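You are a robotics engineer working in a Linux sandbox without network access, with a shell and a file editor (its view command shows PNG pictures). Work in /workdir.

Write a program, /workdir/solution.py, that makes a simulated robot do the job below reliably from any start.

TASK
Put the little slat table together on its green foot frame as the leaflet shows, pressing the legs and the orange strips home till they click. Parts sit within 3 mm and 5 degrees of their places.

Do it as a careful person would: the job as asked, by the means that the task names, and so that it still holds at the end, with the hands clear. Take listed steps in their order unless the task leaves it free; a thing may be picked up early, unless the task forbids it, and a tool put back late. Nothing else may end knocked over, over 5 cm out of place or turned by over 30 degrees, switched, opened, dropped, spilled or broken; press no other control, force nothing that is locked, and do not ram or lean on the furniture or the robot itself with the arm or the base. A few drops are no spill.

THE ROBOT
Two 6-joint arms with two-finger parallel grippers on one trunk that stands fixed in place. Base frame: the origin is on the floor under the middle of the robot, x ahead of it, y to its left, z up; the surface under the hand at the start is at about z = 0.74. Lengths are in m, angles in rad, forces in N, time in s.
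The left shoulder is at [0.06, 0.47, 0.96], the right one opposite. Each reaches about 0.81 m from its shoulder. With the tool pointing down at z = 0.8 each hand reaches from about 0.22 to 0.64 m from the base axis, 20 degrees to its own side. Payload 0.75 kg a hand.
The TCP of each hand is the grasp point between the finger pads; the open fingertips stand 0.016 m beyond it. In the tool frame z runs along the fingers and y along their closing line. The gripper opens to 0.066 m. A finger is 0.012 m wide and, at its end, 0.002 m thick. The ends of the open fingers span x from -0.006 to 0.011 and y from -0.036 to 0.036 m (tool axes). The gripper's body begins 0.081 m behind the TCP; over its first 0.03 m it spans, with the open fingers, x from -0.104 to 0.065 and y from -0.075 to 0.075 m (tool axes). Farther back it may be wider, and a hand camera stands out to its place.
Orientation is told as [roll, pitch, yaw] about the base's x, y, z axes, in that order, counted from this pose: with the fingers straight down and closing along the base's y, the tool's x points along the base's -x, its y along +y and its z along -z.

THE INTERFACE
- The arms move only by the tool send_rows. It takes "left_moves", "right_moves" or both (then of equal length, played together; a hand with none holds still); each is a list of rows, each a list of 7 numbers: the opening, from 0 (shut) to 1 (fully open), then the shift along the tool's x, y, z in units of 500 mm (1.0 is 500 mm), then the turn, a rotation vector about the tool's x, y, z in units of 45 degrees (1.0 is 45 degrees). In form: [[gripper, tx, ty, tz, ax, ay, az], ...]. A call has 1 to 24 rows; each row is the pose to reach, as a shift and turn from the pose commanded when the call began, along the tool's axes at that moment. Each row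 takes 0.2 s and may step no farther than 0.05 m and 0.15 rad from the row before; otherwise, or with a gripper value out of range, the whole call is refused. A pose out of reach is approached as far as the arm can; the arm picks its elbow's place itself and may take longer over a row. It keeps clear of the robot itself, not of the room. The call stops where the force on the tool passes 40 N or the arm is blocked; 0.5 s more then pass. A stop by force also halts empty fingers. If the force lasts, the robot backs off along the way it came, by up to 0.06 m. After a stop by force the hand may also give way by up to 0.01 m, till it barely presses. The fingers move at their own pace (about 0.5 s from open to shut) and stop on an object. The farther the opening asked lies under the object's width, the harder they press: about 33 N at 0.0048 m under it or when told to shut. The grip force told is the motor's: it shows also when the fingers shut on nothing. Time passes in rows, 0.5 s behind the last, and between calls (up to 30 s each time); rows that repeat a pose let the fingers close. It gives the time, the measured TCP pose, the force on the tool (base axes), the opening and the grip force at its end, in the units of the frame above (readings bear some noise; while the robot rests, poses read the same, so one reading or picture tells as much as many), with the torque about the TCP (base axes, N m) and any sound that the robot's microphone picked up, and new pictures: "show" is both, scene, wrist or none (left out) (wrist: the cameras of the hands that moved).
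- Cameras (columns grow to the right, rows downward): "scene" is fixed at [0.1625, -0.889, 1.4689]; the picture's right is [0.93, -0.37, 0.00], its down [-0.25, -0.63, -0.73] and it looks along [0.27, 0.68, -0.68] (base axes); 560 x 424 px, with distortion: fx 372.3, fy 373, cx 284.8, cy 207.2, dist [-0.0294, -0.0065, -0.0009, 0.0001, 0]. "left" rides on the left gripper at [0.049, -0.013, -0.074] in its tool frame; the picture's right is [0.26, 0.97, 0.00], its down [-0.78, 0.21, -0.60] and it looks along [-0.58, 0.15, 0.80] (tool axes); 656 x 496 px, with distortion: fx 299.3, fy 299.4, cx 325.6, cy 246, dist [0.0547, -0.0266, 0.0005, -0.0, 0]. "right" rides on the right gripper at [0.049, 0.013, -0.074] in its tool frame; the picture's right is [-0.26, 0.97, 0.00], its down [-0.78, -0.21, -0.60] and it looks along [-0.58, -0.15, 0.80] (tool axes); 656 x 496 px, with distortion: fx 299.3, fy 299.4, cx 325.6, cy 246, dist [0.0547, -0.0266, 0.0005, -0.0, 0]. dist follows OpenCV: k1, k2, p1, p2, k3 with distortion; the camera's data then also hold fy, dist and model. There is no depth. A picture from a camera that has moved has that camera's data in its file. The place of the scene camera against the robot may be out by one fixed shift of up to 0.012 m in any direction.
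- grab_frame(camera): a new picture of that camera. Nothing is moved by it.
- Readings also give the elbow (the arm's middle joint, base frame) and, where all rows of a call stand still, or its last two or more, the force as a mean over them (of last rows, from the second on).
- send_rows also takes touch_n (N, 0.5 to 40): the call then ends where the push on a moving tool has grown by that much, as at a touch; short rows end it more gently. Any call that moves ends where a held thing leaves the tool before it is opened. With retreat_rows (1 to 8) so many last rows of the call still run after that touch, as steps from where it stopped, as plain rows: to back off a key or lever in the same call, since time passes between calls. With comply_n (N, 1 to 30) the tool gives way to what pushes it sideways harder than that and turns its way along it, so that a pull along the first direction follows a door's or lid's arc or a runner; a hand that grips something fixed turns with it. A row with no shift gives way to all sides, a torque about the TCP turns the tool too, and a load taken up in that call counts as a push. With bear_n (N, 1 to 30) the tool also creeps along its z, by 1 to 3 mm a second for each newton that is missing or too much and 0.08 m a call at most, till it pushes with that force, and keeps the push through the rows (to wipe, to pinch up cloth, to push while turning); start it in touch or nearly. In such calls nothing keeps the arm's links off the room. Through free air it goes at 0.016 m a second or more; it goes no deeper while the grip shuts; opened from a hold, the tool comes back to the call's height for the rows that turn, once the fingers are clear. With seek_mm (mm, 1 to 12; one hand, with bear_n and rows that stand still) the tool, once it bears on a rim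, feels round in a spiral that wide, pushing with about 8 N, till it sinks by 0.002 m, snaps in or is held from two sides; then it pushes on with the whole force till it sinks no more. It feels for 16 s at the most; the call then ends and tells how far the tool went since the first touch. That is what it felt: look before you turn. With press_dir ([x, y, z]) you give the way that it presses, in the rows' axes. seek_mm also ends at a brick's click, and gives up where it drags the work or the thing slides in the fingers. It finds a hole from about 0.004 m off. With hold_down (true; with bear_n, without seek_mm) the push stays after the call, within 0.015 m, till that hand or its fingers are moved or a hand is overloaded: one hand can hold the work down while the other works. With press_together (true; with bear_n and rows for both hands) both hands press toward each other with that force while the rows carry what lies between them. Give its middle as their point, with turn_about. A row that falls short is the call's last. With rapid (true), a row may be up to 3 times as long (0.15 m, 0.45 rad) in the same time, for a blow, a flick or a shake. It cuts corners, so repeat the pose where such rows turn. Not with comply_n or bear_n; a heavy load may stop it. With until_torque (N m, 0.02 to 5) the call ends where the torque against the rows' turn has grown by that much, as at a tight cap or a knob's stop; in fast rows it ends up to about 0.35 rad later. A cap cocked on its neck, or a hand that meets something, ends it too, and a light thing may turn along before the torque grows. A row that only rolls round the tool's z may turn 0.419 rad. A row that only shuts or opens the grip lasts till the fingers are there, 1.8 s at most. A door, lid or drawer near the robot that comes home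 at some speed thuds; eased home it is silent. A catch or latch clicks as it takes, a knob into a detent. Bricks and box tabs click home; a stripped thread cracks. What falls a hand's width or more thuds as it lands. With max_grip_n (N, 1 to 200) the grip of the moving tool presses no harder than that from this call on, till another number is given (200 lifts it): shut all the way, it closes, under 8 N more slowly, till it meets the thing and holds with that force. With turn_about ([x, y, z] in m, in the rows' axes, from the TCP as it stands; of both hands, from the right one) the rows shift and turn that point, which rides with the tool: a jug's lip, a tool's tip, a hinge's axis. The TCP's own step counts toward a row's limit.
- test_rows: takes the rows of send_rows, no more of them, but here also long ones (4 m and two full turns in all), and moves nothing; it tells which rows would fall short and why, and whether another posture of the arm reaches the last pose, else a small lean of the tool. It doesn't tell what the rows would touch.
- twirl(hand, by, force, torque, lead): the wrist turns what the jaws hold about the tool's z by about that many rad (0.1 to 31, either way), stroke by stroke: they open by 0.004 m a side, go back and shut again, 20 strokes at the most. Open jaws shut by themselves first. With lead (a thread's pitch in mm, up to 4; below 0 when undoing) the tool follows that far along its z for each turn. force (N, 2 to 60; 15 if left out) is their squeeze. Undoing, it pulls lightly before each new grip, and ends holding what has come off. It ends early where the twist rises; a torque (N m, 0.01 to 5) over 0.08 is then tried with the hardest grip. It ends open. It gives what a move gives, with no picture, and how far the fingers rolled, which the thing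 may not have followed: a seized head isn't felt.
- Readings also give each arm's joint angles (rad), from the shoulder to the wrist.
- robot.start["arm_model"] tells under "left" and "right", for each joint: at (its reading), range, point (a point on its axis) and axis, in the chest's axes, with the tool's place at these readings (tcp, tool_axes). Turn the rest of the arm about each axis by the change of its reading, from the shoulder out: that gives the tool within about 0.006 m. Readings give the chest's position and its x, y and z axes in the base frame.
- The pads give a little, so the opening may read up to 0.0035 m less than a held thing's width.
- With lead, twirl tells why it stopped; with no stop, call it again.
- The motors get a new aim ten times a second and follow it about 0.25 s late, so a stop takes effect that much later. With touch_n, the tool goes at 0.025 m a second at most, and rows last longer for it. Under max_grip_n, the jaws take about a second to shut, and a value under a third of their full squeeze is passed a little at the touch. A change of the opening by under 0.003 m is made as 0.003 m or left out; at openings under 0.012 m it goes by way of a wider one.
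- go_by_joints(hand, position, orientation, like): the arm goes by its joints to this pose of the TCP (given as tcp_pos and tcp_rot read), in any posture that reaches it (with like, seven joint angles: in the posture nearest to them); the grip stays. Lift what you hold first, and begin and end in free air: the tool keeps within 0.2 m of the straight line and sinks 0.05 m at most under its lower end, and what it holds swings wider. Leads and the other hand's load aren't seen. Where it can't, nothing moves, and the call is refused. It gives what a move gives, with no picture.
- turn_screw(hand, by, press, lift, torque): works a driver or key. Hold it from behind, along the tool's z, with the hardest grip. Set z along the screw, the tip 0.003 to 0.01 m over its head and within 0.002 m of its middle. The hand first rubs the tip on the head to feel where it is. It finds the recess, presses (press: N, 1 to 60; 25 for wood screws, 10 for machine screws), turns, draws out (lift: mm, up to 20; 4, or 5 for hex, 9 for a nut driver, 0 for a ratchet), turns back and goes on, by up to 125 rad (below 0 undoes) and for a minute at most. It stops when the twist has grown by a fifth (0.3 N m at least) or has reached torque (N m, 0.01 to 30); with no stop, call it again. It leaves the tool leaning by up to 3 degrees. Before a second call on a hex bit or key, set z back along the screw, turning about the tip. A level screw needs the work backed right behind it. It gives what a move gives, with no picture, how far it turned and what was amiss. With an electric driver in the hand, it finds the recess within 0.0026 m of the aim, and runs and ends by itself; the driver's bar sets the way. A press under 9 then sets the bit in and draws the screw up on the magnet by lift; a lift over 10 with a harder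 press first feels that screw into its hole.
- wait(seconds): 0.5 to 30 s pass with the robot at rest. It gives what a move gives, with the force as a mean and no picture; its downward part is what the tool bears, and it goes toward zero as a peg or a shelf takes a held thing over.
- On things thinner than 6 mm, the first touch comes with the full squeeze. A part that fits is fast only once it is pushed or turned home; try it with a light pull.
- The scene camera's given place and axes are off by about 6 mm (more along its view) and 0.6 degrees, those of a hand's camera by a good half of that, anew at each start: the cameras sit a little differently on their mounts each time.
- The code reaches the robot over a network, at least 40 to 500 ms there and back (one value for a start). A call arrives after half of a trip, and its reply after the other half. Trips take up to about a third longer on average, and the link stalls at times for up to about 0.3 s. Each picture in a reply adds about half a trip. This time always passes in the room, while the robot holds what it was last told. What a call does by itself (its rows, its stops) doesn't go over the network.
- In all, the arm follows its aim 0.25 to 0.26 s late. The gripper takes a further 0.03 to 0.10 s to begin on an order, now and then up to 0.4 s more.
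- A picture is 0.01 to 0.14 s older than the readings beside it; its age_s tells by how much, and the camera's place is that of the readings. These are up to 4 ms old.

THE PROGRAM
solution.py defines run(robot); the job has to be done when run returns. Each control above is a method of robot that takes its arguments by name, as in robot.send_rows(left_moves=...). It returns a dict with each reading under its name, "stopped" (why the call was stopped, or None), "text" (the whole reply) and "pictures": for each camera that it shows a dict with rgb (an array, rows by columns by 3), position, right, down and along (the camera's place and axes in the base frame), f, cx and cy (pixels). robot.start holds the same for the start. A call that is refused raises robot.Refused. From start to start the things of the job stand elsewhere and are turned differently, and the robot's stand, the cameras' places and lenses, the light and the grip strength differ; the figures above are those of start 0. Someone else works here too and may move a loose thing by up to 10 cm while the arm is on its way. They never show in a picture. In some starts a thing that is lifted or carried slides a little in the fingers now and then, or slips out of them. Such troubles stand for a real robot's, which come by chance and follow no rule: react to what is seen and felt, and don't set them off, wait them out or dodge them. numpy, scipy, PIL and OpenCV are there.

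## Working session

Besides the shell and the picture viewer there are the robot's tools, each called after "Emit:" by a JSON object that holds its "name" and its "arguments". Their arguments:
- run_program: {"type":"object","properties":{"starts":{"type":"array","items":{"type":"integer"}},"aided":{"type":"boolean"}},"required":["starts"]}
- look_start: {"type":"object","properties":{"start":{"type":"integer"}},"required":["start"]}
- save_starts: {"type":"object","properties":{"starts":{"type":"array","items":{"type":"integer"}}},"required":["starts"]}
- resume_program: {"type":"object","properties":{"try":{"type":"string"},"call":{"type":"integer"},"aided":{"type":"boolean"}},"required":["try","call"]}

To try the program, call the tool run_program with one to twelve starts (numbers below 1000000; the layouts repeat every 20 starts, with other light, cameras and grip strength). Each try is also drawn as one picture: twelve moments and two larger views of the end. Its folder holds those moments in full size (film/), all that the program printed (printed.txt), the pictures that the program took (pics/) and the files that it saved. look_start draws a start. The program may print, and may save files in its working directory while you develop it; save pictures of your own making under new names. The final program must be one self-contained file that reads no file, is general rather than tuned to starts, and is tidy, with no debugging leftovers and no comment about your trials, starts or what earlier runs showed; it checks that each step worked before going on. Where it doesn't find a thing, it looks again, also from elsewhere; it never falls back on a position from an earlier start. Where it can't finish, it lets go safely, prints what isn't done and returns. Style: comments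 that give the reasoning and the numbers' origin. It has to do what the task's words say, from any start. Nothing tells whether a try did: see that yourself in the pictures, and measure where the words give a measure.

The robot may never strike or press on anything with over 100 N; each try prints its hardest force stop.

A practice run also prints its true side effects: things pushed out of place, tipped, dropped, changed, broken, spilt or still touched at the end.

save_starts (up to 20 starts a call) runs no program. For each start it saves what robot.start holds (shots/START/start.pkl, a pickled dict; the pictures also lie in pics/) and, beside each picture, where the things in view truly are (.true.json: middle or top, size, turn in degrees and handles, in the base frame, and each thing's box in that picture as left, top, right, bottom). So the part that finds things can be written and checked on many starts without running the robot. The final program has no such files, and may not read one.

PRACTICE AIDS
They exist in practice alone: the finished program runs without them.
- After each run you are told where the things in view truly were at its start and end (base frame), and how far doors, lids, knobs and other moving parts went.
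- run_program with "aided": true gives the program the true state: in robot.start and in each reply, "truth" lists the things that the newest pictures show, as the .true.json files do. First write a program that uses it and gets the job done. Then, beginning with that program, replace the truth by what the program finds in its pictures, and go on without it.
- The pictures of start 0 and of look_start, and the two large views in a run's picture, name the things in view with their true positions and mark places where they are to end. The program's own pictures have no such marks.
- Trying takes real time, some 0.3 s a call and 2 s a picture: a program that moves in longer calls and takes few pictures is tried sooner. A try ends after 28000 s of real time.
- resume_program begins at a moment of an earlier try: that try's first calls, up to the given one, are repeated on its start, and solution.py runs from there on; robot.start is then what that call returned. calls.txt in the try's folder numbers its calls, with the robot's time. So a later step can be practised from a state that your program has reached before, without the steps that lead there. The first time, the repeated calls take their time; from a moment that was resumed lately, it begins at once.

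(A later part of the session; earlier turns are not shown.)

View /tmp/a.png

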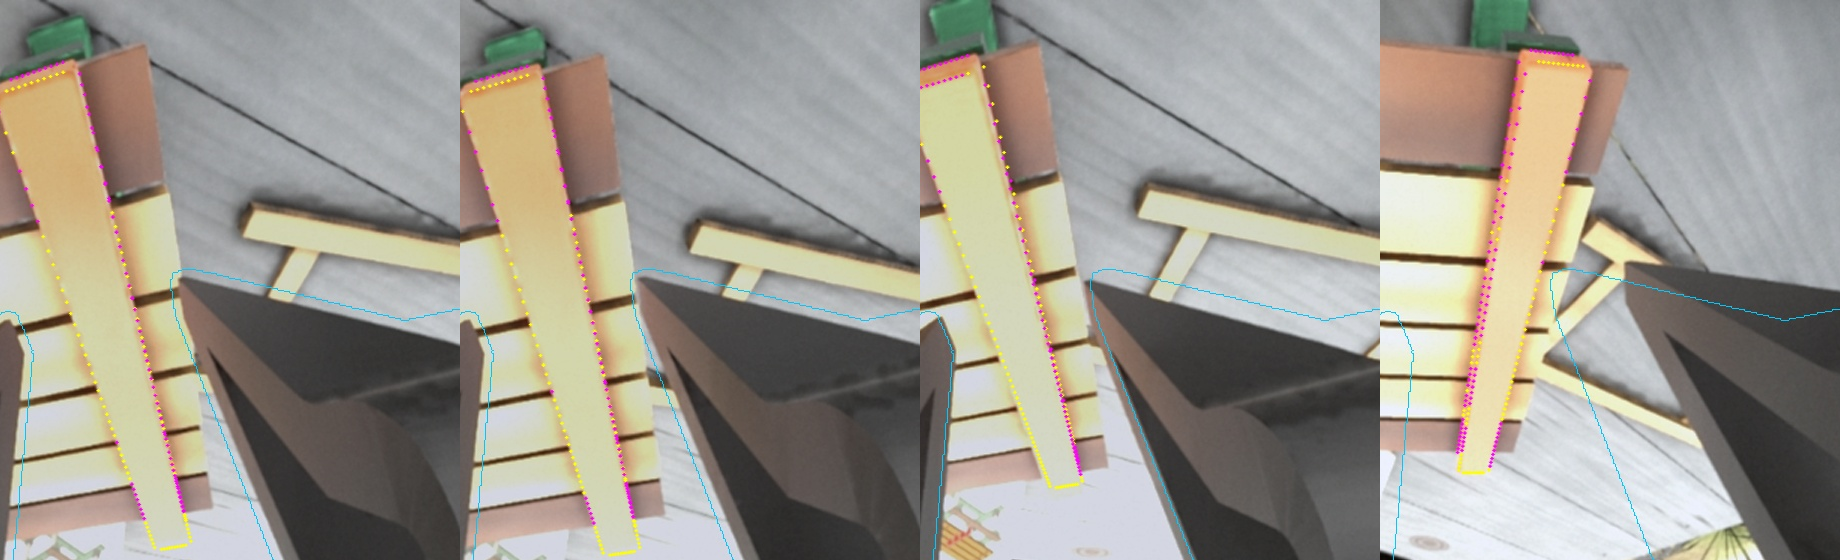

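```bash
cd /workdir; ls dev dev/p; wc -l dev/p/*; cat dev/t_sits.py
```

```text
dev:
a2.py
a2b.py
a3.py
a4.py
a5.py
a6.py
crop.py
dbg.py
dims.py
e1.py
e2.py
e3.py
e4.py
e5.py
e6.py
e7.py
ed.py
ev.py
final.py
final_v1.py
final_v2.py
fing.pkl
fing.py
fing2.py
fing3.py
harness.py
head.txt
k1.py
k2.py
kin0.py
lay.py
lib0.py
mk.sh
mm.py
mont.py
off.py
offpics.py
p
p_old1
p_old2
p_old3
p_old4
p_old5
plan.sh
plot.py
stats.py
t_again.py
t_cue.py
t_cue2.py
t_cue3.py
t_dims.py
t_dims2.py
t_drive.py
t_exp.py
t_eye.py
t_joint.py
t_kin.py
t_kin2.py
t_kit.py
t_leg.py
t_move.py
t_multi.py
t_plan.py
t_search.py
t_share.py
t_sits.py
t_survey.py
tr.sh
vis0.py
vis1.py
x1.py
x2.py
x3.py
x4.py
x5.py
x6.py
xa.py
xb.py
xc.py
xd.py
xe.py
xf.py

dev/p:
a_geo.py
b_shapes.py
c_vision.py
d_parts.py
e_arm.py
f_plan.py
g_job.py
h_run.py
   95 dev/p/a_geo.py
  147 dev/p/b_shapes.py
  268 dev/p/c_vision.py
   38 dev/p/d_parts.py
  358 dev/p/e_arm.py
  273 dev/p/f_plan.py
  608 dev/p/g_job.py
   12 dev/p/h_run.py
 1799 total
import sys,time;sys.path.insert(0,'/workdir/dev')
from offpics import *
S=load('/workdir/v/off0');np.set_printoptions(precision=1,suppress=True);at=S.at;DEG=S.DEG;MM=S.MM
def case(run,frame,nums,seat_i,width=0.038):
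    job,_=survey(S,run);arm=job.right;eye0=fresh(S).right.eye
    job.built=[(k,s) for k,seats in S.STEPS[:4] for s in seats]
    for n in nums:
        job.frame.place=at(*frame[:2],S.TABLE,frame[2]*DEG)
        pic=picture_of(S,arm,f'/workdir/runs/{run}/pics/{n}_right.png',eye0);pic.width=width;arm.mask(pic)
        cam=arm.camera(pic)
        seat=min(S.STEPS[4][1],key=lambda s:np.linalg.norm((job.frame.place@s)[:2,3]-cam[:2,3]))
        job.look_at_base(pic,job.frame,job.assembly(),S.STRIPS,job.frame.place@seat,(8,24),S.LYING)
        th=S.Thing(S.STRIPS,job.frame.place@seat);arm.grip=lambda *a:None;arm.picture=lambda:pic
        S.log(n,job.sits(arm,th,seat,8*MM))
S.REC.append(('grab_frame',0,0))
if __name__=='__main__':
    case('030_start515',(.431,.005,130),(521,571,573,577),0)
    print(open('/workdir/v/off0/log.txt').read())
```

```bash
cd /workdir; cat dev/p/c_vision*
```

```text
# ---------------------------------------------------------------- pictures
# Colour cues run from 0 to 1. Pictures are first scaled so that the table is a neutral grey of 150;
# then the parts show as about: green (90, 170, 115), orange (245, 145, 95), pale wood (245, 210, 145)
# and dark wood (150, 115, 98). Strong light washes orange and pale wood out till they look alike,
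# so in a search both count as "warm", and size tells them apart.

PALE_WOOD = (245, 210, 145)


def saturation(c):
    return (c[..., 0] - c[..., 2]) / (c[..., 0] + 8)


def redness(c):
    return (c[..., 0] - c[..., 1]) / (c[..., 0] + 8)


def brightness(c):
    return np.log(c.mean(-1) + 10)


def green(c):
    return ramp((c[..., 1] - np.maximum(c[..., 0], 0.9 * c[..., 2])) / (c[..., 1] + 12), 0.08, 0.24)


def warm(c):
    """On this scale dark wood stays under 0.15, and orange in glare keeps 0.21."""
    return ramp((c[..., 1] - c[..., 2]) / (c[..., 1] + 8) + 0.25 * np.log((c[..., 0] + 1) / 150), 0.16, 0.22)


def brown(c):
    return ramp(redness(c), 0.05, 0.14) * (1 - warm(c))


CUES = {
    "green": green,
    "orange": lambda c: ramp(saturation(c), 0.15, 0.45) * ramp(redness(c), 0.05, 0.28) + 1.5 * np.log(c[..., 0] + 10),
    "pale": lambda c: 0.8 * ramp(saturation(c), 0.05, 0.30) + 1.2 * brightness(c),
    "brown": lambda c: ramp(saturation(c), 0.0, 0.25),
    "crease": lambda c: 2 * brightness(c),
    "bright": lambda c: 1.5 * brightness(c),
    "hole": lambda c: -1.5 * brightness(c),
    "black": lambda c: -1.5 * brightness(c) - green(c),
    "finger": lambda c: 1 - ramp(c.mean(-1), 90, 130),  # even a finger's lit side stays under 90
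}


class Picture:
    def __init__(self, data):
        rgb = np.asarray(data["rgb"], np.float32)
        # Much of any picture is grey table, which shows the camera's exposure and colour cast.
        sample = rgb[::4, ::4].reshape(-1, 3)
        grey = sample[(np.ptp(sample, axis=1) < 0.25 * sample.max(1)) & (sample.max(1) > 70) & (sample.max(1) < 245)]
        level = grey.mean(1, keepdims=True)
        table = np.median(grey / level * np.percentile(level, 60), axis=0) if len(grey) else 150
        self.rgb = rgb * 150 / np.float32(table)
        self.white = 255 * 150 / np.float32(table)
        self.focal = np.array([data["f"], data.get("fy", data["f"])])
        self.centre = np.array([data["cx"], data["cy"]])
        self.dist = np.array(data.get("dist", np.zeros(5)), float)
        self.covered = np.zeros(self.rgb.shape[:2], np.uint8)

    def project(self, points):
        """Pixels of points given in the camera's frame; what lies outside the view stays outside."""
        xy = np.clip(points[..., :2] / np.maximum(points[..., 2:], 1e-3), -1.6, 1.6)
        x, y = xy[..., 0], xy[..., 1]
        k1, k2, p1, p2, k3 = self.dist
        square = np.minimum(x * x + y * y, 2.2)
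        gain = 1 + square * (k1 + square * (k2 + square * k3))
        return np.stack([x * gain + 2 * p1 * x * y + p2 * (square + 2 * x * x),
                         y * gain + 2 * p2 * x * y + p1 * (square + 2 * y * y)], -1) * self.focal + self.centre

    def colours(self, pixels):
        return cv2.remap(self.rgb, pixels.astype(np.float32), None, cv2.INTER_LINEAR, borderMode=cv2.BORDER_REPLICATE)

    def shows(self, points):
        """Which points lie inside the picture and are not covered."""
        limit = np.array(self.covered.shape[::-1]) - 4
        pixels = self.project(points)
        index = np.clip(pixels, 0, limit).astype(int)
        return ((points[..., 2] > 0.02) & (pixels > 3).all(-1) & (pixels < limit).all(-1)
                & (self.covered[index[..., 1], index[..., 0]] == 0))

    def cover(self, corners):
        """Leaves out of account what lies behind the convex body with these corners (camera's frame)."""
        share = np.linspace(0, 1, 9)[:, None, None, None]
        points = (corners[:, None] * share + corners[None] * (1 - share)).reshape(-1, 3)
        points = points[points[:, 2] > 0.004]
        if len(points):
            pixels = points[:, :2] / points[:, 2:] * self.focal * 1.015 + self.centre  # 1.015: the lens's mean bulge
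            hull = cv2.convexHull(np.round(pixels).astype(np.int32))
            cv2.fillConvexPoly(self.covered, hull, 1)
            cv2.polylines(self.covered, [hull], True, 1, 9)

    def steps(self, pixels, normals, cues, reach):
        """The three likeliest edges on each pixel's normal, as offsets and merits (0 to 1)."""
        span = np.arange(-reach - 4, reach + 4.01, 0.5)
        line = pixels[:, None] + span[None, :, None] * normals[:, None]
        aside = 0.8 * (normals[:, ::-1] * [-1, 1])[:, None]
        profile = (self.colours(line) + self.colours(line + aside) + self.colours(line - aside)) / 3

        def slide(values, kernel):
            return cv2.filter2D(values, -1, np.array([kernel], np.float32), borderType=cv2.BORDER_REPLICATE)

        # The cue says whether a step goes the right way; the colour's slope says exactly where it is.
        rightness = np.ones(profile.shape[:2], np.float32)
        for cue in set(cues) - {"metal"}:
            inside = CUES[cue.split()[-1]](profile[cues == cue])
            rightness[cues == cue] = slide(inside, [0.5] * 4 + [0] * 3 + [-0.5] * 4)
        slope = np.linalg.norm(slide(profile, np.array([-1, -2, -1.5, 0, 1.5, 2, 1]) / 4.5), axis=-1)
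        before, here, after = slope[:, 6:-8], slope[:, 7:-7], slope[:, 8:-6]
        vertex = 0.5 * (before - after) / np.minimum(before - 2 * here + after, -1e-6)
        offsets = span[7:-7] + 0.5 * np.clip(vertex, -0.5, 0.5)
        peak = (here > before) & (here >= after) & (here > 3)  # under 3 grey levels it is grain
        merits = peak * np.clip(rightness[:, 7:-7], 0, 1) * here / (here + 8)
        best = np.argsort(-merits * np.exp(-0.5 * (offsets / reach) ** 2), axis=1)[:, :3]
        return np.take_along_axis(offsets, best, 1), np.take_along_axis(merits, best, 1)


@dataclass
class Fit:
    pose: np.ndarray         # of the model, in the camera's frame
    information: np.ndarray  # what the picture alone tells of a twist of that pose
    points: np.ndarray       # the edge samples in view, in the model's frame
    along: np.ndarray        # their directions
    found: np.ndarray        # which of them lie on an edge of the picture

    def counts(self):
        """How many samples were found and how many are in view, for each axis that edges run along."""
        axis = np.abs(self.along).argmax(1)
        return np.bincount(axis, self.found, 3), np.bincount(axis, minlength=3)

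    def shares(self):
        found, count = self.counts()
        return found / (count + 2)

    def share(self):
        """The part of the samples that was found. A bar's sides fit wherever it is slid along them,
        so its few crosswise edges have to count about as much."""
        found, count = self.counts()
        return np.average(found / (count + 2), weights=np.minimum(count, 12) + 1e-9)


def fit_edges(picture, samples, guess, sigma, reach):
    """Moves a model till its edges lie on the picture's. `samples` gives the edge samples for an
    eye, `sigma` how far `guess` may be off (m and rad, model's axes), `reach` the first search (px)."""
    offset, prior = np.zeros(6), np.diag(np.asarray(sigma, float) ** -2)
    while True:
        last = reach <= 2
        current = guess @ twist(offset)
        edges = samples(inverse(current)[:3, 3])
        seen = carry(current, edges[0])
        use = picture.shows(seen) & (np.maximum(edges[4] * picture.focal[0] / np.abs(seen[:, 2]), 3) >= reach)
        if reach < 6:
            use &= ~np.char.startswith(edges[3], "under") | (edges[3] == "under orange")
        points, along, out, cues = (column[use] for column in edges[:4])
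        if len(points) < 6:
            if last:
                return Fit(current, np.zeros((6, 6)), points, along, np.zeros(len(points), bool))
            reach = max(2, reach / 2)
            continue
        pixels = picture.project(seen[use])
        normals = (picture.project(carry(current, points + 1e-4 * along)) - pixels)[:, ::-1] * [-1, 1]
        outward = picture.project(carry(current, points + 1e-4 * out)) - pixels
        normals *= (np.sign((normals * outward).sum(1)) / (np.linalg.norm(normals, axis=1) + 1e-12))[:, None]
        offsets, merits = picture.steps(pixels, normals, cues, reach)

        def across(six):
            return ((picture.project(carry(guess @ twist(six), points)) - pixels) * normals).sum(1)

        slopes = np.stack([(across(offset + 1e-6 * unit) - across(offset)) / 1e-6 for unit in np.eye(6)], 1)
        for width in np.array([0.6, 0.45, 0.3, 0.25, 0.25]) * reach:
            misses = across(offset)[:, None] - offsets
            weights = merits / (1 + (misses / width) ** 2) ** 2
            pick = weights.argmax(1)[:, None]
            miss, weight, merit = (np.take_along_axis(a, pick, 1)[:, 0] for a in (misses, weights, merits))
            weight = weight / max(1, reach / 4) ** 2  # a sample counts as good to about 1 px at the end
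            information = slopes.T @ (slopes * weight[:, None])
            offset = offset - np.linalg.solve(information + prior, slopes.T @ (weight * miss) + prior @ offset)
        if last:
            return Fit(guess @ twist(offset), information, points, along, (np.abs(miss) < 1) & (merit > 0.15))
        reach = max(2, reach / 2)


def fit_model(picture, model, guess, sigma, reach, screens=()):
    """Fits a model; `screens` are further shapes, in its frame, that may hide it."""
    def samples(eye):
        edges = outline(model, eye)
        free = ~unseen([*model, *screens], eye, edges[0])
        return [column[free] for column in edges]

    return fit_edges(picture, samples, guess, sigma, reach)


def best_fit(picture, model, guess, sigma, reaches, screens=(), shifts=()):
    """A wide search can be led astray by neighbouring edges: it has to fit clearly better than a
    narrow one. Small features cannot be searched widely at all; if under half of their edges are
    found, narrow searches are started from the guess moved by each of the `shifts`."""
    def fit_from(shift, reach):
        return fit_model(picture, model, guess @ shift, sigma, reach, moved(screens, inverse(shift)))

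    best = reduce(lambda old, new: new if new.share() > old.share() + 0.05 else old,
                  [fit_from(at(), reach) for reach in reaches])
    if best.share() < 0.5 and shifts:
        other = max((fit_from(at(*shift), 8) for shift in shifts), key=Fit.share)
        if other.share() > best.share() + 0.05:
            return other
    return best


class TopView:
    """Pictures laid onto a level plane, for finding things by their colour and footprint."""
    CELL = 3 * MM

    def __init__(self, pictures, x_range, y_range, z):
        self.xs, self.ys = np.arange(*x_range, self.CELL), np.arange(*y_range, self.CELL)
        grid = np.stack(np.meshgrid(self.xs, self.ys, [z], indexing="ij"), -1)[:, :, 0]
        self.rgb = np.zeros(grid.shape, np.float32)
        sharpest = np.zeros(grid.shape[:2])
        for picture in pictures:
            camera = picture.arm.camera(picture)
            seen = carry(inverse(camera), grid)
            sharpness = picture.shows(seen) * (camera[2, 3] - z) / np.linalg.norm(seen, axis=-1) ** 3
            better = sharpness > sharpest
            colours = picture.colours(picture.project(seen))
            # What burns out to white has lost its colour. Of the kit, only pale wood is that bright.
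            colours[(colours > 0.98 * picture.white)[..., :2].all(-1)] = PALE_WOOD
            self.rgb[better] = colours[better]
            sharpest = np.maximum(sharpest, sharpness)
        self.known = (sharpest > 0).astype(np.float32)

    def cells(self, place, model, margin):
        grid = np.stack(np.meshgrid(self.xs, self.ys, [0.0], indexing="ij"), -1)
        return clearance(grid, footprint(moved(model, place))) < margin

    def strike_out(self, place, model):
        """What has been recognised is no evidence for anything else."""
        self.rgb[self.cells(place, model, 5 * MM)] = 128

    def find(self, model, cue, step=2 * DEG):
        """The best place for the model's footprint and its score: 1 when it is wholly seen and filled
        with the colour, and a 9 mm band along its sides and across its ends is free of it."""
        colour = cue(self.rgb) * self.known
        steps = np.arange(-54, 55) * self.CELL
        grid = np.stack(np.meshgrid(steps, steps, [0.0], indexing="ij"), -1)

        def mean_over(values, cells):
            return cv2.filter2D(values, -1, (cells / cells.sum()).astype(np.float32), borderType=cv2.BORDER_CONSTANT)

        best = (-np.inf, None)
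        for yaw in np.arange(0, np.pi, step):
            local = carry(at(yaw=-yaw), grid)
            away, length = clearance(local, footprint(model)), np.abs(local[:, :, 0, 0])
            inside, band = away < -0.5 * MM, (away > 3 * MM) & (away < 12 * MM)
            ends = band & (length > length[inside].max() + 4 * MM) & (np.abs(local[:, :, 0, 1]) < 9 * MM)
            score = mean_over(2 * colour - self.known, inside) - mean_over(colour, band) - mean_over(colour, ends)
            i, j = np.unravel_index(score.argmax(), score.shape)
            if score[i, j] > best[0]:
                best = (float(score[i, j]), at(self.xs[i], self.ys[j], 0, yaw))
        return best


def footprint(model):
    """The model's boxes, drawn out far up and down."""
    return [Box(at(z=-2 - box.place[2, 3]) @ levelled(box.place), (*box.size[:2], 4.0))
            for box in model if isinstance(box, Box)]
```

```bash
cd /workdir; cat dev/p/g_job.py
```

```text
# ---------------------------------------------------------------- the job

WORK_X, WORK_Y = (0.13, 0.78), (-0.72, 0.68)  # what the arms can reach of the table
# The left hand's x, y, yaw and tilt for a first look round. Four pictures cover its side; two are spare.
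SURVEY = ((0.28, 0.46, -15, -10), (0.50, 0.40, 0, 5), (0.40, 0.24, 0, 0), (0.28, 0.18, -15, -10),
          (0.30, 0.32, -45, -15), (0.32, 0.36, -30, -20))
# What to search for. Of things alike in colour the larger come first, as a smaller one fits inside them.
KIT = ((RAILS, 2), (PALE_SLATS, 4), (LEG_HOLDER, 1), (STRIPS, 2), (DARK_SLATS, 2))
# How far off a thing may be before a fit (m and rad): at first sight, once it is known to lie
# level, when it was seen a moment ago, between the fingers, and when it has been let go on its seat.
LOOSE = np.array([0.01] * 3 + [0.03] * 3)
LYING = np.array([4 * MM, 4 * MM, 1.2 * MM, 0.006, 0.006, 0.03])
JUST_SEEN = np.array([1.5 * MM, 1.5 * MM, 0.8 * MM, 0.004, 0.004, 0.007])
IN_HAND = np.array([2 * MM, 0.4 * MM, 1.2 * MM, 0.01, 0.03, 0.01])
LET_GO = np.array([2 * MM, 2 * MM, 4 * MM, 0.03, 0.04, 0.02])
# Where else to start a fit of a leg or a socket; each start catches what lies within 2.5 mm of it.
ROUND_ABOUT = [(x * MM, y * MM, 0) for x in (-4.5, 0, 4.5) for y in (-4.5, 0, 4.5) if x or y]
SLID_ALONG = [(0, 0, z * MM) for z in range(-27, 10, 3) if z]


def shows_underside(picture, thing):
    """Whether the face that is taken for the top is not: a strip's underside has a dark groove 7 mm
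    wide, and a rail's is green where the pegs should be."""
    def colours(y, z):
        points = carry(seen, [(x, y, thing.kind.height + z) for x in PEGS])
        return np.where(picture.shows(points)[:, None], picture.colours(picture.project(points)[None])[0], np.nan)

    seen = inverse(picture.arm.camera(picture)) @ thing.place
    log("face", np.nanmedian(brightness(colours(0, 0)) - (brightness(colours(-0.0065, 0)) + brightness(colours(0.0065, 0))) / 2) * 100, np.nanmedian(green(colours(0, 4 * MM))) * 100)
    if thing.kind is STRIPS:
        beside = (brightness(colours(-6.5 * MM, 0)) + brightness(colours(6.5 * MM, 0))) / 2
        return np.nanmedian(beside - brightness(colours(0, 0))) > 0.15
    return thing.kind is RAILS and np.nanmedian(green(colours(0, 4 * MM))) > 0.6


class Job:
    def __init__(self, robot):
        self.right, self.left = Arm(robot, "right"), Arm(robot, "left")
        self.arms = (self.right, self.left)
        self.at_work = list(self.arms)  # the arms that are not parked
        self.frame = Thing(FOOT)
        self.things = []  # what still lies about
        self.built = []   # (kind, seat) of what has been put on the frame
        self.sightings = []
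        self.ground = self.site = None

    def other(self, arm):
        return self.left if arm is self.right else self.right

    def of_kind(self, kind):
        return [thing for thing in self.things if thing.kind is kind]

    def assembly(self):
        """The foot frame and what stands on it, in its frame."""
        return FRAME + [shape for kind, seat in self.built for shape in moved(kind.model, seat)]

    def model_of(self, thing):
        return self.assembly() if thing is self.frame else thing.kind.model

    def obstacles(self, but):
        """For the hand, the growing table is a solid block as soon as it has overhanging parts."""
        if but is self.frame:
            return others(self.things, [])
        table = FINISHED if any(kind is not LEGS for kind, _ in self.built) else self.assembly()
        return others(self.things, [but]) + moved(table, self.frame.place)

    def clear_for(self, working=None):
        """Only one arm works at a time; the other waits in front of its shoulder."""
        for arm in self.at_work:
            if arm is not working:
                arm.travel(tool_at((0.30, 0.45 * arm.sign, 1.02)))
        self.at_work = [working] if working else []

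    # -- getting to know the arms and the table

    def view(self, arm, point, turn=0, tilt=0):
        """A picture of the point from well above, if the arm can take one."""
        for lean, distance in itertools.product((0, 10, 20, -10, 30, -20, 40), (0.31, 0.36, 0.42)):
            goal = arm.viewpoint(point, arm.bearing(point) + turn * DEG, (tilt + lean) * DEG, distance, 16 * DEG)
            if arm.spare(goal) > 0.05 and goal[2, 3] > CRUISE - 0.02:
                self.clear_for(arm)
                arm.travel(goal)
                return [arm.picture()]
        return []

    def sight(self, picture, thing, guess, reach):
        """Fits the thing, free in all six directions. Returns the sighting if it is a clear one."""
        model = self.model_of(thing)
        guess = inverse(picture.arm.camera(picture)) @ guess
        if picture.shows(carry(guess, rim(model))).mean() < 0.5:
            return []
        fit = fit_model(picture, model, guess, LOOSE * reach / 12, reach)
        clear = min(fit.found.mean(), fit.share()) > 0.45 and fit.found.sum() > 40
        return [(picture.arm, picture, fit, thing)] if clear else []

    def sight_frame(self, picture):
        """Looks for the frame in the whole picture, and improves the calibration with it."""
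        top = TopView([picture], WORK_X, (-0.4, 0.4), TABLE + 0.012)
        guess = at(z=TABLE) @ top.find(FRAME, green, 4 * DEG)[1]
        if self.frame.place is not None and guess[:3, 0] @ self.frame.place[:3, 0] < 0:
            guess = guess @ at(yaw=np.pi)
        sighting = self.sight(picture, self.frame, guess, 20)
        if sighting:
            self.frame.place = guess if self.frame.place is None else self.frame.place
            self.sightings += sighting
            calibrate(self.arms, self.sightings)
        return bool(sighting)

    def survey(self, arm):
        """Pictures of the arm's side of the table from 0.4 m above, then of the frame with the wrist
        in three different postures, which show how the joints' readings are off."""
        self.clear_for(arm)
        pictures = []
        for x, y, yaw, tilt in SURVEY:
            arm.travel(tool_at((x, y * arm.sign, 1.05), yaw * DEG * arm.sign, tilt * DEG))
            pictures.append(arm.picture())
            if len(pictures) >= 4 and arm.find_eye(pictures):
                break
        else:
            raise Trouble(f"the {arm.side} camera does not show its fingers clearly")
        any(map(self.sight_frame, pictures[::-1]))
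        for x, y in itertools.product((0.45, 0.33, 0.57), (0.05, -0.08, 0.18)):
            if self.frame.place is None:
                pictures += self.view(arm, (x, y, TABLE))
                self.sight_frame(pictures[-1])
        if self.frame.place is None:
            raise Trouble("the foot frame is nowhere to be seen")
        for turn, tilt in ((-50, 0), (0, 25), (50, 0)):
            for picture in self.view(arm, self.frame.place[:3, 3], turn, tilt):
                pictures.append(picture)
                self.sight_frame(picture)
        return pictures

    def search(self, top, pictures, thing):
        """Tries the likeliest places for the thing till its model fits a picture there."""
        kind, untried = thing.kind, deepcopy(top)
        for _ in range(6):
            score, place = untried.find(kind.model, kind.cue)
            if score < 0.2:  # a real part scores 0.5 to 1
                break
            untried.strike_out(place, kind.model)
            place = at(z=kind.level) @ place
            sightings = [found for picture in pictures for found in self.sight(picture, thing, place, 12)]
            log("search", kind.name, round(score, 2), place[:2, 3] * 1000, round(heading(place) / DEG), len(sightings))
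            # A part shows three quarters of its edges or more; a thing of another size matches half.
            if any(fit.share() > 0.65 or thing is self.frame for _, _, fit, _ in sightings):
                top.strike_out(place, kind.model)
                thing.place = place
                return sightings
        return []

    def find_kit(self, pictures):
        """Searches the pictures for the loose parts. Tells whether all are found."""
        top = TopView(pictures, WORK_X, WORK_Y, TABLE + 0.016)
        log("top", top=top)
        top.strike_out(self.frame.place, FRAME)
        things = [Thing(kind) for kind, count in KIT for _ in range(count)]
        sightings = [sighting for thing in things for sighting in self.search(top, pictures, thing)]
        calibrate(self.arms, self.sightings + sightings)
        log("errors", [arm.errors * 1000 for arm in self.arms])
        self.things = [thing for thing in things if thing.place is not None]
        return len(self.things) == len(things)

    def get_bearings(self):
        self.clear_for()
        pictures = self.survey(self.right) + self.survey(self.left)
        for xs, ys in (((0.30, 0.48), (0.15, 0.40)), ((0.22, 0.39, 0.58), (0.05, 0.30, 0.55)), ((), ())):
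            if self.find_kit(pictures):
                break
            for arm, x, y in itertools.product(self.arms[::-1], xs, ys):
                pictures += self.view(arm, (x, y * arm.sign, TABLE))
        else:
            raise Trouble("not all parts of the kit are to be seen")
        holder, = self.of_kind(LEG_HOLDER)
        self.things += [Thing(LEGS, holder.place @ at(x, 0, LEGS.level - TABLE)) for x in HOLDER_HOLES]
        self.ground = Ground([self.frame, *self.things])
        self.sightings = []
        checkpoint(self)

    def find_again(self, arm, thing):
        """Searches round the place where the thing was last known to be. It may have rolled over."""
        middle, pictures = at(*thing.place[:2, 3], TABLE, arm.bearing(thing.place[:3, 3])), []
        wanted = self.of_kind(LEG_HOLDER)[0] if thing.kind is LEGS else thing
        before, upright = wanted.place, wanted.kind.upright or wanted.kind
        for ahead, aside in ((0, 0), (-0.1, 0), (0.1, 0), (0, 0.15), (0, -0.15), (-0.2, 0), (0.2, 0)):
            point, sightings = carry(middle, (ahead, aside, 0)), []
            pictures += self.view(arm, point) or self.view(self.other(arm), point)
            for kind in filter(None, (upright, ON_SIDE.get(upright))):
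                # The last two pictures only, so that glare in an earlier one does not go on hiding it.
                top = TopView(pictures[-2:], WORK_X, WORK_Y, kind.level + 0.012)
                log("top", top=top)
                if kind.level == TABLE:
                    top.strike_out(at(), self.ground.rest)
                for other in (self.frame, *self.things):
                    if other is not wanted and other.kind is not LEGS:
                        top.strike_out(other.place, other.kind.model)
                sightings += self.search(top, pictures, wanted if wanted is self.frame else Thing(kind))
            if sightings:
                break
        else:
            raise Trouble(f"the {thing.kind.name} is nowhere to be seen")
        _, picture, fit, found = max(sightings, key=lambda sighting: sighting[2].found.sum() * sighting[2].share())
        log("kinds", [(bool(s[3].kind.upright), int(s[2].found.sum()), round(s[2].share(), 2)) for s in sightings])
        wanted.kind, wanted.place = found.kind, picture.arm.camera(picture) @ fit.pose
        if wanted.kind is STRIPS and shows_underside(picture, wanted):
            wanted.kind = ON_BACK
        place = wanted.place @ at(yaw=np.pi * (wanted.place[:3, 0] @ before[:3, 0] < 0))
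        log("again", wanted.kind.name, "(back)" if wanted.kind is ON_BACK else "(side)" if wanted.kind.upright else "", untwist(place) * 1000, pic=(picture, fit))
        if (np.abs(place[2, :2]) < [0.05, 0.12]).all():  # level, as far as a picture tells of a narrow bar
            level = min((TABLE, upright.level), key=lambda z: abs(z - place[2, 3]))
            place = at(*place[:2, 3], level, heading(place))
        wanted.place = place
        for leg in self.of_kind(LEGS) if thing.kind is LEGS else ():
            leg.place = place @ inverse(before) @ leg.place

    # -- taking a part and laying it down

    def look_at(self, arm, thing, reaches, sigma):
        """Brings the thing's place up to date; it has to be about where it was."""
        picture = arm.picture()
        camera = arm.camera(picture)
        near = [other for other in self.things if np.linalg.norm(gap(other.place, thing.place)[:2]) < 0.12]
        fit = best_fit(picture, thing.kind.model, inverse(camera) @ thing.place, sigma, reaches,
                       moved(others(near, [thing]), inverse(thing.place)), ROUND_ABOUT if thing.kind is LEGS else ())
        log("look", thing.kind.name, len(fit.found), np.r_[fit.share(), fit.shares()] * 100, untwist(inverse(thing.place) @ camera @ fit.pose) * 1000, pic=(picture, fit))
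        if fit.share() < 0.35 or (thing.kind.span and fit.shares()[:2].min() < 0.15):
            raise Trouble(f"the {thing.kind.name} is not where it was")
        thing.place = camera @ fit.pose
        return picture

    def grasp(self, arm, thing, hold, sigma):
        """Comes at the thing from its top, looking three times on the way, and shuts the fingers on it."""
        def goal(above):
            return thing.place @ at(z=above) @ hold

        kind = thing.kind
        clear = kind.height - carry(hold, PAD)[2] + 0.012  # this much higher, the fingertips pass over it
        arm.travel(goal(max(clear + 0.01, 0.05)))
        self.look_at(arm, thing, (8, 24), sigma)
        arm.glide(goal(clear))
        picture = self.look_at(arm, thing, (4, 12), 1.5 * JUST_SEEN)
        if len(self.at_work) == 2 and shows_underside(picture, thing):
            raise WrongFace(f"the {kind.name} turns its underside to the hand")
        arm.settle(goal(clear), ROUGHLY)
        arm.glide(goal(3 * MM), pace=0.012)
        self.look_at(arm, thing, (4, 12), 1.5 * JUST_SEEN)
        arm.settle(goal(0), CLOSELY)
        arm.grip(0)
        log("gripped", round(arm.width * 1000, 1), arm.miss(goal(0)) * 1000)
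        if not arm.holds(kind.width):
            raise Trouble(f"the fingers did not close on the {kind.name}")
        # The pads centre a part and turn it square to them; it keeps its place and pitch along them.
        held = inverse(arm.tool()) @ thing.place
        thing.held = pose(about_y(np.arctan2(held[0, 2], held[2, 2])), held[:3, 3] * [1, 0, 1])

    def take(self, arm, thing, hold, turn):
        """Picks the thing up."""
        kind, thing.place = thing.kind, thing.place @ at(yaw=turn)
        self.clear_for(arm)
        arm.opening = kind.width + 2 * MARGIN
        self.grasp(arm, thing, hold, LYING)
        # Straight up, except that a part under the platform's edge is first drawn out.
        start = arm.tool()
        overlap = max(0, PLATFORM_EDGE + 0.015 - rim(thing.shapes())[:, 0].min()) if kind is not LEGS else 0
        arm.glide(at(z=0.03) @ start, pace=0.012)
        if overlap:
            arm.glide(at(overlap, 0, 0.04) @ start)

    def release(self, arm, thing, rise):
< truncated lines 270-326 >
...ffered.place, taker.opening = giver.tool() @ in_hand, kind.width + 4 * MARGIN
        self.at_work, holding = list(self.arms), giver
        try:
            self.grasp(taker, offered, hold, LOOSE)
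            thing.kind, thing.held, holding = kind, offered.held, taker
        finally:
            empty = self.other(holding)
            empty.grip(OPENING)
            empty.glide(empty.tool() @ at(z=-0.07))
            self.clear_for(holding)

    def set_right(self, thing):
        """A hand cannot lean far enough to turn a bar over on the table. So the bar is passed to the
        other hand, which holds it on its side, and is taken back by its top."""
        kind, way = thing.kind.upright, self.choose_hold([thing], thing.place)
        if way is None:
            raise Trouble(f"the {kind.name} has rolled out of reach")
        arm, _, first_hold, turn, _ = way
        at_end = np.array([[cost if cost < DETOUR else np.inf] for _, cost in kind.holds])
        spot = self.choose_spot(thing, kind, [at_end + (0 if each is arm else np.inf) for each in self.arms])
        costs = at_end + hold_costs(arm, kind, spot, self.obstacles(thing))
        last_hold, turn_there = np.unravel_index(costs.argmin(), costs.shape)
        self.take(arm, thing, first_hold, turn)
        self.look_in_hand(arm.picture(), thing, (4, 12, 32))
        untilted = min(ON_SIDE[kind].holds, key=lambda hold: hold[1])[0]
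        self.pass_on(arm, thing, np.pi / 2 if thing.kind is ON_BACK else np.pi, ON_SIDE[kind], untilted)
        for roll in (np.pi / 2, -np.pi / 2):
            with suppress(WrongFace):
                self.pass_on(self.other(arm), thing, roll, kind, kind.holds[last_hold][0])
                thing.place = spot @ at(yaw=kind.turns[turn_there])
                return self.lay_down(arm, thing, thing.place)
        raise Trouble(f"the {kind.name}'s top is not to be made out")

    def put_back(self, arm, thing):
        """Lays back what the hand still holds, or else looks where the thing is now."""
        if thing.held is not None and arm.holds(thing.kind.width):
            with suppress(Trouble):
                self.lay_down(arm, thing, thing.place)
                return
        if thing.held is not None and thing.kind is not LEGS:
            thing.place = at(*(arm.tool() @ thing.held)[:2, 3], TABLE, heading(thing.place))
        self.release(arm, thing, 0.03)
        arm.opening = OPENING
        self.find_again(arm, thing)

    def recover(self, arm, thing):
        """After a mishap, sees to it that the thing lies the right way up at a known place."""
        self.put_back(arm, thing)
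        for _ in range(4):
            if thing.kind.upright:
                try:
                    self.set_right(thing)
                except Trouble as trouble:
                    log("TROUBLE", trouble)
                    print(f"Setting a {thing.kind.name} right: {trouble}.")
                    self.put_back(self.at_work[0], thing)
        if thing.kind.upright:
            raise Trouble(f"a {thing.kind.name} has rolled over and could not be set right")

    def shift(self, thing, choose_place):
        """Lays a thing elsewhere on the table."""
        for attempts_left in range(3, -1, -1):
            place = choose_place()
            way = self.choose_hold([thing], place)
            if way is None:
                raise Trouble(f"the {thing.kind.name} cannot be moved")
            arm, _, hold, turn, turn_there = way
            try:
                self.take(arm, thing, hold, turn)
                self.lay_down(arm, thing, place @ at(yaw=turn_there))
                return
            except Trouble as trouble:
                log("TROUBLE", trouble)
                print(f"Moving the {thing.kind.name}: {trouble}.")
                self.recover(arm, thing)
                if not attempts_left:
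                    raise

    def lay_aside(self, thing):
        def choose_place():
            picking = [hold_costs(arm, thing.kind, thing.place, self.obstacles(thing)) for arm in self.arms]
            return self.choose_spot(thing, thing.kind, picking)

        if thing.kind is LEGS:
            raise Trouble("the legs cannot be brought within reach")
        self.shift(thing, choose_place)

    def make_room(self):
        """Moves the foot frame to where both arms can work on it."""
        self.site, in_way = choose_site(self.arms, self.frame, self.things, self.ground)
        log("SITE", self.frame.place[:2, 3] * 1000, heading(self.frame.place) / DEG, self.site[:2, 3] * 1000, heading(self.site) / DEG, [t.kind.name for t in in_way])
        for thing in in_way:
            self.lay_aside(thing)
        if not np.allclose(self.site, self.frame.place):
            self.shift(self.frame, lambda: self.site)
        checkpoint(self)

    # -- putting a part on the frame

    def look_in_hand(self, picture, thing, reaches):
        """A part may have slid along the pads or pivoted between them."""
        arm, kind = picture.arm, thing.kind
        pivot = at(*carry(inverse(thing.held), PAD - [0, 0, 3 * MM]))
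        fit = best_fit(picture, moved(kind.model, inverse(pivot)), inverse(arm.eye) @ thing.held @ pivot,
                       IN_HAND, reaches, shifts=SLID_ALONG if kind is LEGS else ())
        held = arm.eye @ fit.pose @ inverse(pivot)
        log("in hand", kind.name, len(fit.found), np.r_[fit.share(), fit.shares()] * 100, untwist(inverse(thing.held @ pivot) @ held @ pivot) * 1000, pic=(picture, fit))
        if not arm.holds(kind.width):
            raise Trouble(f"the {kind.name} is no longer in the hand")
        if fit.share() > 0.3:
            thing.held = held

    def look_at_base(self, picture, base, model, kind, place, reaches, sigma):
        """Brings up to date the place of what a part is put on. The part, at `place`, hides some of it."""
        camera, before = picture.arm.camera(picture), base.place
        fit = best_fit(picture, model, inverse(camera) @ before, sigma, reaches,
                       moved(kind.model, inverse(before) @ place), ROUND_ABOUT if kind is LEGS else ())
        log("table", len(fit.found), np.r_[fit.share(), fit.shares()] * 100, untwist(inverse(before) @ camera @ fit.pose) * 1000, pic=(picture, fit))
        if fit.found.sum() < max(10, 0.25 * len(fit.found)):
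            raise BaseLost(f"the {base.kind.name} is not where it was")
        base.place = camera @ fit.pose

    def engage(self, arm, thing, base, model, seat):
        """Lowers the held part onto a seat of the base till its holes, or a leg's foot, have gone in."""
        def goal(above, aside=0.0):
            return base.place @ seat @ at(0, aside, kind.entry + above)

        def tool(above, aside=0.0):
            return goal(above, aside) @ inverse(thing.held)

        def measure(reaches=(4, 12), sigma=JUST_SEEN):
            """Part and base are seen in one picture, so that the arm's errors drop out."""
            picture = arm.picture()
            self.look_in_hand(picture, thing, (3, 10, 32))
            self.look_at_base(picture, base, model, kind, arm.tool() @ thing.held, reaches, sigma)

        kind = thing.kind
        fine = np.array([0.7 * MM, 0.6 * MM, 1.2 * MM, 0.012, 0.009, 0.03 if kind is LEGS else 0.005])
        base.place = at(*base.place[:2, 3], TABLE, heading(base.place))
        # A long part would hide its own seat, so the first look is taken from beside it.
        arm.travel(tool(0.022, 0 if kind is LEGS else 0.022 * np.sign(-seat[:3, 1] @ seat[:3, 3])), thing.held)
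        measure((8, 24), LYING)
        for _ in range(4):
            arm.glide(tool(0.014), tool(0.006), pace=0.012)
            arm.settle(goal(4 * MM), 2 * fine, thing.held)
            measure()
            arm.settle(goal(3 * MM), fine, thing.held)
            log("hover", arm.miss(goal(0), thing.held) * 1000)
            for depths in (np.linspace(0, kind.depth, 4), [kind.depth] * 2):
                for depth in depths:
                    arm.nudge(goal(-depth), thing.held, fine, free=False)
                log("engaged", arm.miss(goal(0), thing.held) * 1000, arm.force)
                measure()
                holes = carry(inverse(goal(0)) @ arm.tool() @ thing.held, kind.holes) - kind.holes
                log("holes", holes.ravel() * 1000)
                # An end that has landed beside its hole stays at the height of entry. A strip sinks
                # too little to tell by that, but the pegs' tips guide it in from 2 mm off.
                sunk, aside = -holes[:, 2].max(), np.abs(holes[:, :2]).max()
                if (sunk > 0.35 * kind.depth and aside < 3 * MM) or (kind is STRIPS and aside < 1.3 * MM):
                    return
        raise Trouble(f"the {kind.name} does not go onto its seat")

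    def press_on(self, arm, point, forces):
        """Presses with the shut fingertips on top of something."""
        tilts = np.arange(0, 46, 5) * DEG
        tools = np.array([tool_at(point + TIP * np.sin(tilt) * AXES[2], arm.bearing(point), tilt) @ at(*-PAD)
                          for tilt in tilts])
        costs = reach_costs(arm, tools) + (tilts / (30 * DEG)) ** 2
        if costs.min() == np.inf:
            raise Trouble("the place to press on is out of reach")
        tool = tools[costs.argmin()]
        arm.grip(0)
        arm.glide(at(z=0.03) @ tool, at(z=0.013) @ tool)
        arm.settle(at(z=0.010) @ tool, ROUGHLY)
        arm.glide(at(z=2 * MM) @ tool, pace=0.004, free=False)
        arm.press(PAD, forces)
        arm.glide(at(z=0.03) @ arm.tool())

    def drive_leg_home(self, arm, leg, seat):
        place = self.frame.place @ seat
        home = place @ inverse(leg.held)
        arm.glide(at(z=5 * MM) @ home, at(z=1 * MM) @ home, pace=0.004, free=False)
        arm.press(leg.held[:3, 3], (5, 9, 13, 17))
        if not arm.snapped:
            # The leg slides in the grip at about 19 N. Held by its spigot, its shoulder takes the push.
            arm.grip(LEGS.width + 2 * MARGIN)
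            height = LEG_BODY + 6 * MM + TIP * np.hypot(*arm.tool()[:2, 2])
            on_spigot = at(*carry(place, (0, 0, height)) - carry(arm.tool(), PAD)) @ arm.tool()
            arm.glide(on_spigot, pace=0.012)
            arm.settle(on_spigot, CLOSELY)
            arm.grip(0)
            log("spigot", round(arm.width * 1000, 1))
            for _ in range(2):
                if not arm.snapped:
                    arm.press(PAD, (12, 18, 22, 26, 30, 33))

    def sits(self, arm, thing, seat, proud=3 * MM):
        """Looks whether a part that has been let go lies on its seat, and no more than `proud` above it."""
        arm.grip(thing.kind.width + 0.02)
        picture = arm.picture()
        self.look_at_base(picture, self.frame, self.assembly(), thing.kind, thing.place, (4, 12), JUST_SEEN * 1.5)
        camera, kind, place = arm.camera(picture), thing.kind, self.frame.place @ seat
        fit = best_fit(picture, kind.model, inverse(camera) @ place, LET_GO, (3, 8, 24),
                       moved(self.assembly(), inverse(seat)))
        thing.place = camera @ fit.pose
        off = carry(inverse(place) @ thing.place, kind.holes) - kind.holes
        log("sits", kind.name, len(fit.found), np.r_[fit.share(), fit.shares()] * 100, off.ravel() * 1000, pic=(picture, fit))
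        return fit.share() > 0.4 and (np.abs(off) < [3 * MM, 3 * MM, proud]).all()

    def bring_home(self, arm, thing, seat):
        """Lets go of an engaged part and sees to it that it is right down."""
        if thing.kind is LEGS:
            with suppress(Trouble):  # however the push ends, the leg stands in its socket
                self.drive_leg_home(arm, thing, seat)
            self.release(arm, thing, 0.07)
            return arm.snapped
        self.release(arm, thing, 0.035)
        thing.place = self.frame.place @ seat
        height = thing.kind.height
        if thing.kind is STRIPS:
            if not self.sits(arm, thing, seat, 8 * MM):
                return False
            for x in (0, -0.034, 0.034):
                if not arm.snapped:
                    self.press_on(arm, carry(self.frame.place @ seat, (x, 0, height)), (5, 10, 14, 18, 22, 26, 30))
            return arm.snapped
        if self.sits(arm, thing, seat):
            return True
        # A part that sticks askew on its pegs is helped down at its higher end.
        looking_from = arm.tool()
        points = carry(thing.place, [(x, 0, height) for x in (-0.034, 0.034)])
        self.press_on(arm, points[points[:, 2].argmax()], (3, 6))
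        arm.glide(looking_from)
        return self.sits(arm, thing, seat)

    def mount(self, kind, seat):
        """Puts one part of this kind on its seat."""
        spare_parts = self.of_kind(kind)
        for _ in range(6):
            way = self.choose_hold(spare_parts, self.frame.place @ seat, on_top=kind is not LEGS)
            if way is None:
                self.lay_aside(spare_parts[0])
                continue
            arm, thing, hold, turn, turn_there = way
            try:
                self.take(arm, thing, hold, turn)
                arm.snapped = False
                self.engage(arm, thing, self.frame, self.assembly(), seat @ at(yaw=turn_there))
                thing.place, spare_parts = self.frame.place @ seat @ at(yaw=turn_there), [thing]
                if self.bring_home(arm, thing, seat @ at(yaw=turn_there)):
                    self.things.remove(thing)
                    self.built.append((kind, seat))
                    return
                log("TROUBLE not home")
                print(f"Fitting a {kind.name}: it is not right down on its seat.")
            except Trouble as trouble:
                log("TROUBLE", trouble)
                print(f"Fitting a {kind.name}: {trouble}.")
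                self.recover(arm, thing)
                if isinstance(trouble, BaseLost):
                    self.find_again(arm, self.frame)
        raise Trouble(f"the {kind.name} could not be fitted")

    def build(self):
        for kind, seats in STEPS:
            # The far seats come first, so that the hand need not reach over the near ones.
            shoulder = (self.left if kind in (DARK_SLATS, PALE_SLATS) else self.right).shoulder
            for seat in sorted(seats, key=lambda seat: -np.linalg.norm((self.frame.place @ seat)[:3, 3] - shoulder)):
                if not any(seat is done for _, done in self.built):
                    self.mount(kind, seat)
                    checkpoint(self)

    def stand_down(self):
        for thing in (self.frame, *self.things):
            if thing.held is not None:
                with suppress(Trouble):
                    self.put_back(self.at_work[0], thing)
        with suppress(Trouble):
            self.clear_for()

    def not_done(self):
        counts = [(kind, len(seats) - sum(kind is done for done, _ in self.built)) for kind, seats in STEPS]
        return ", ".join(f"{count} x {kind.name}" for kind, count in counts if count)
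```

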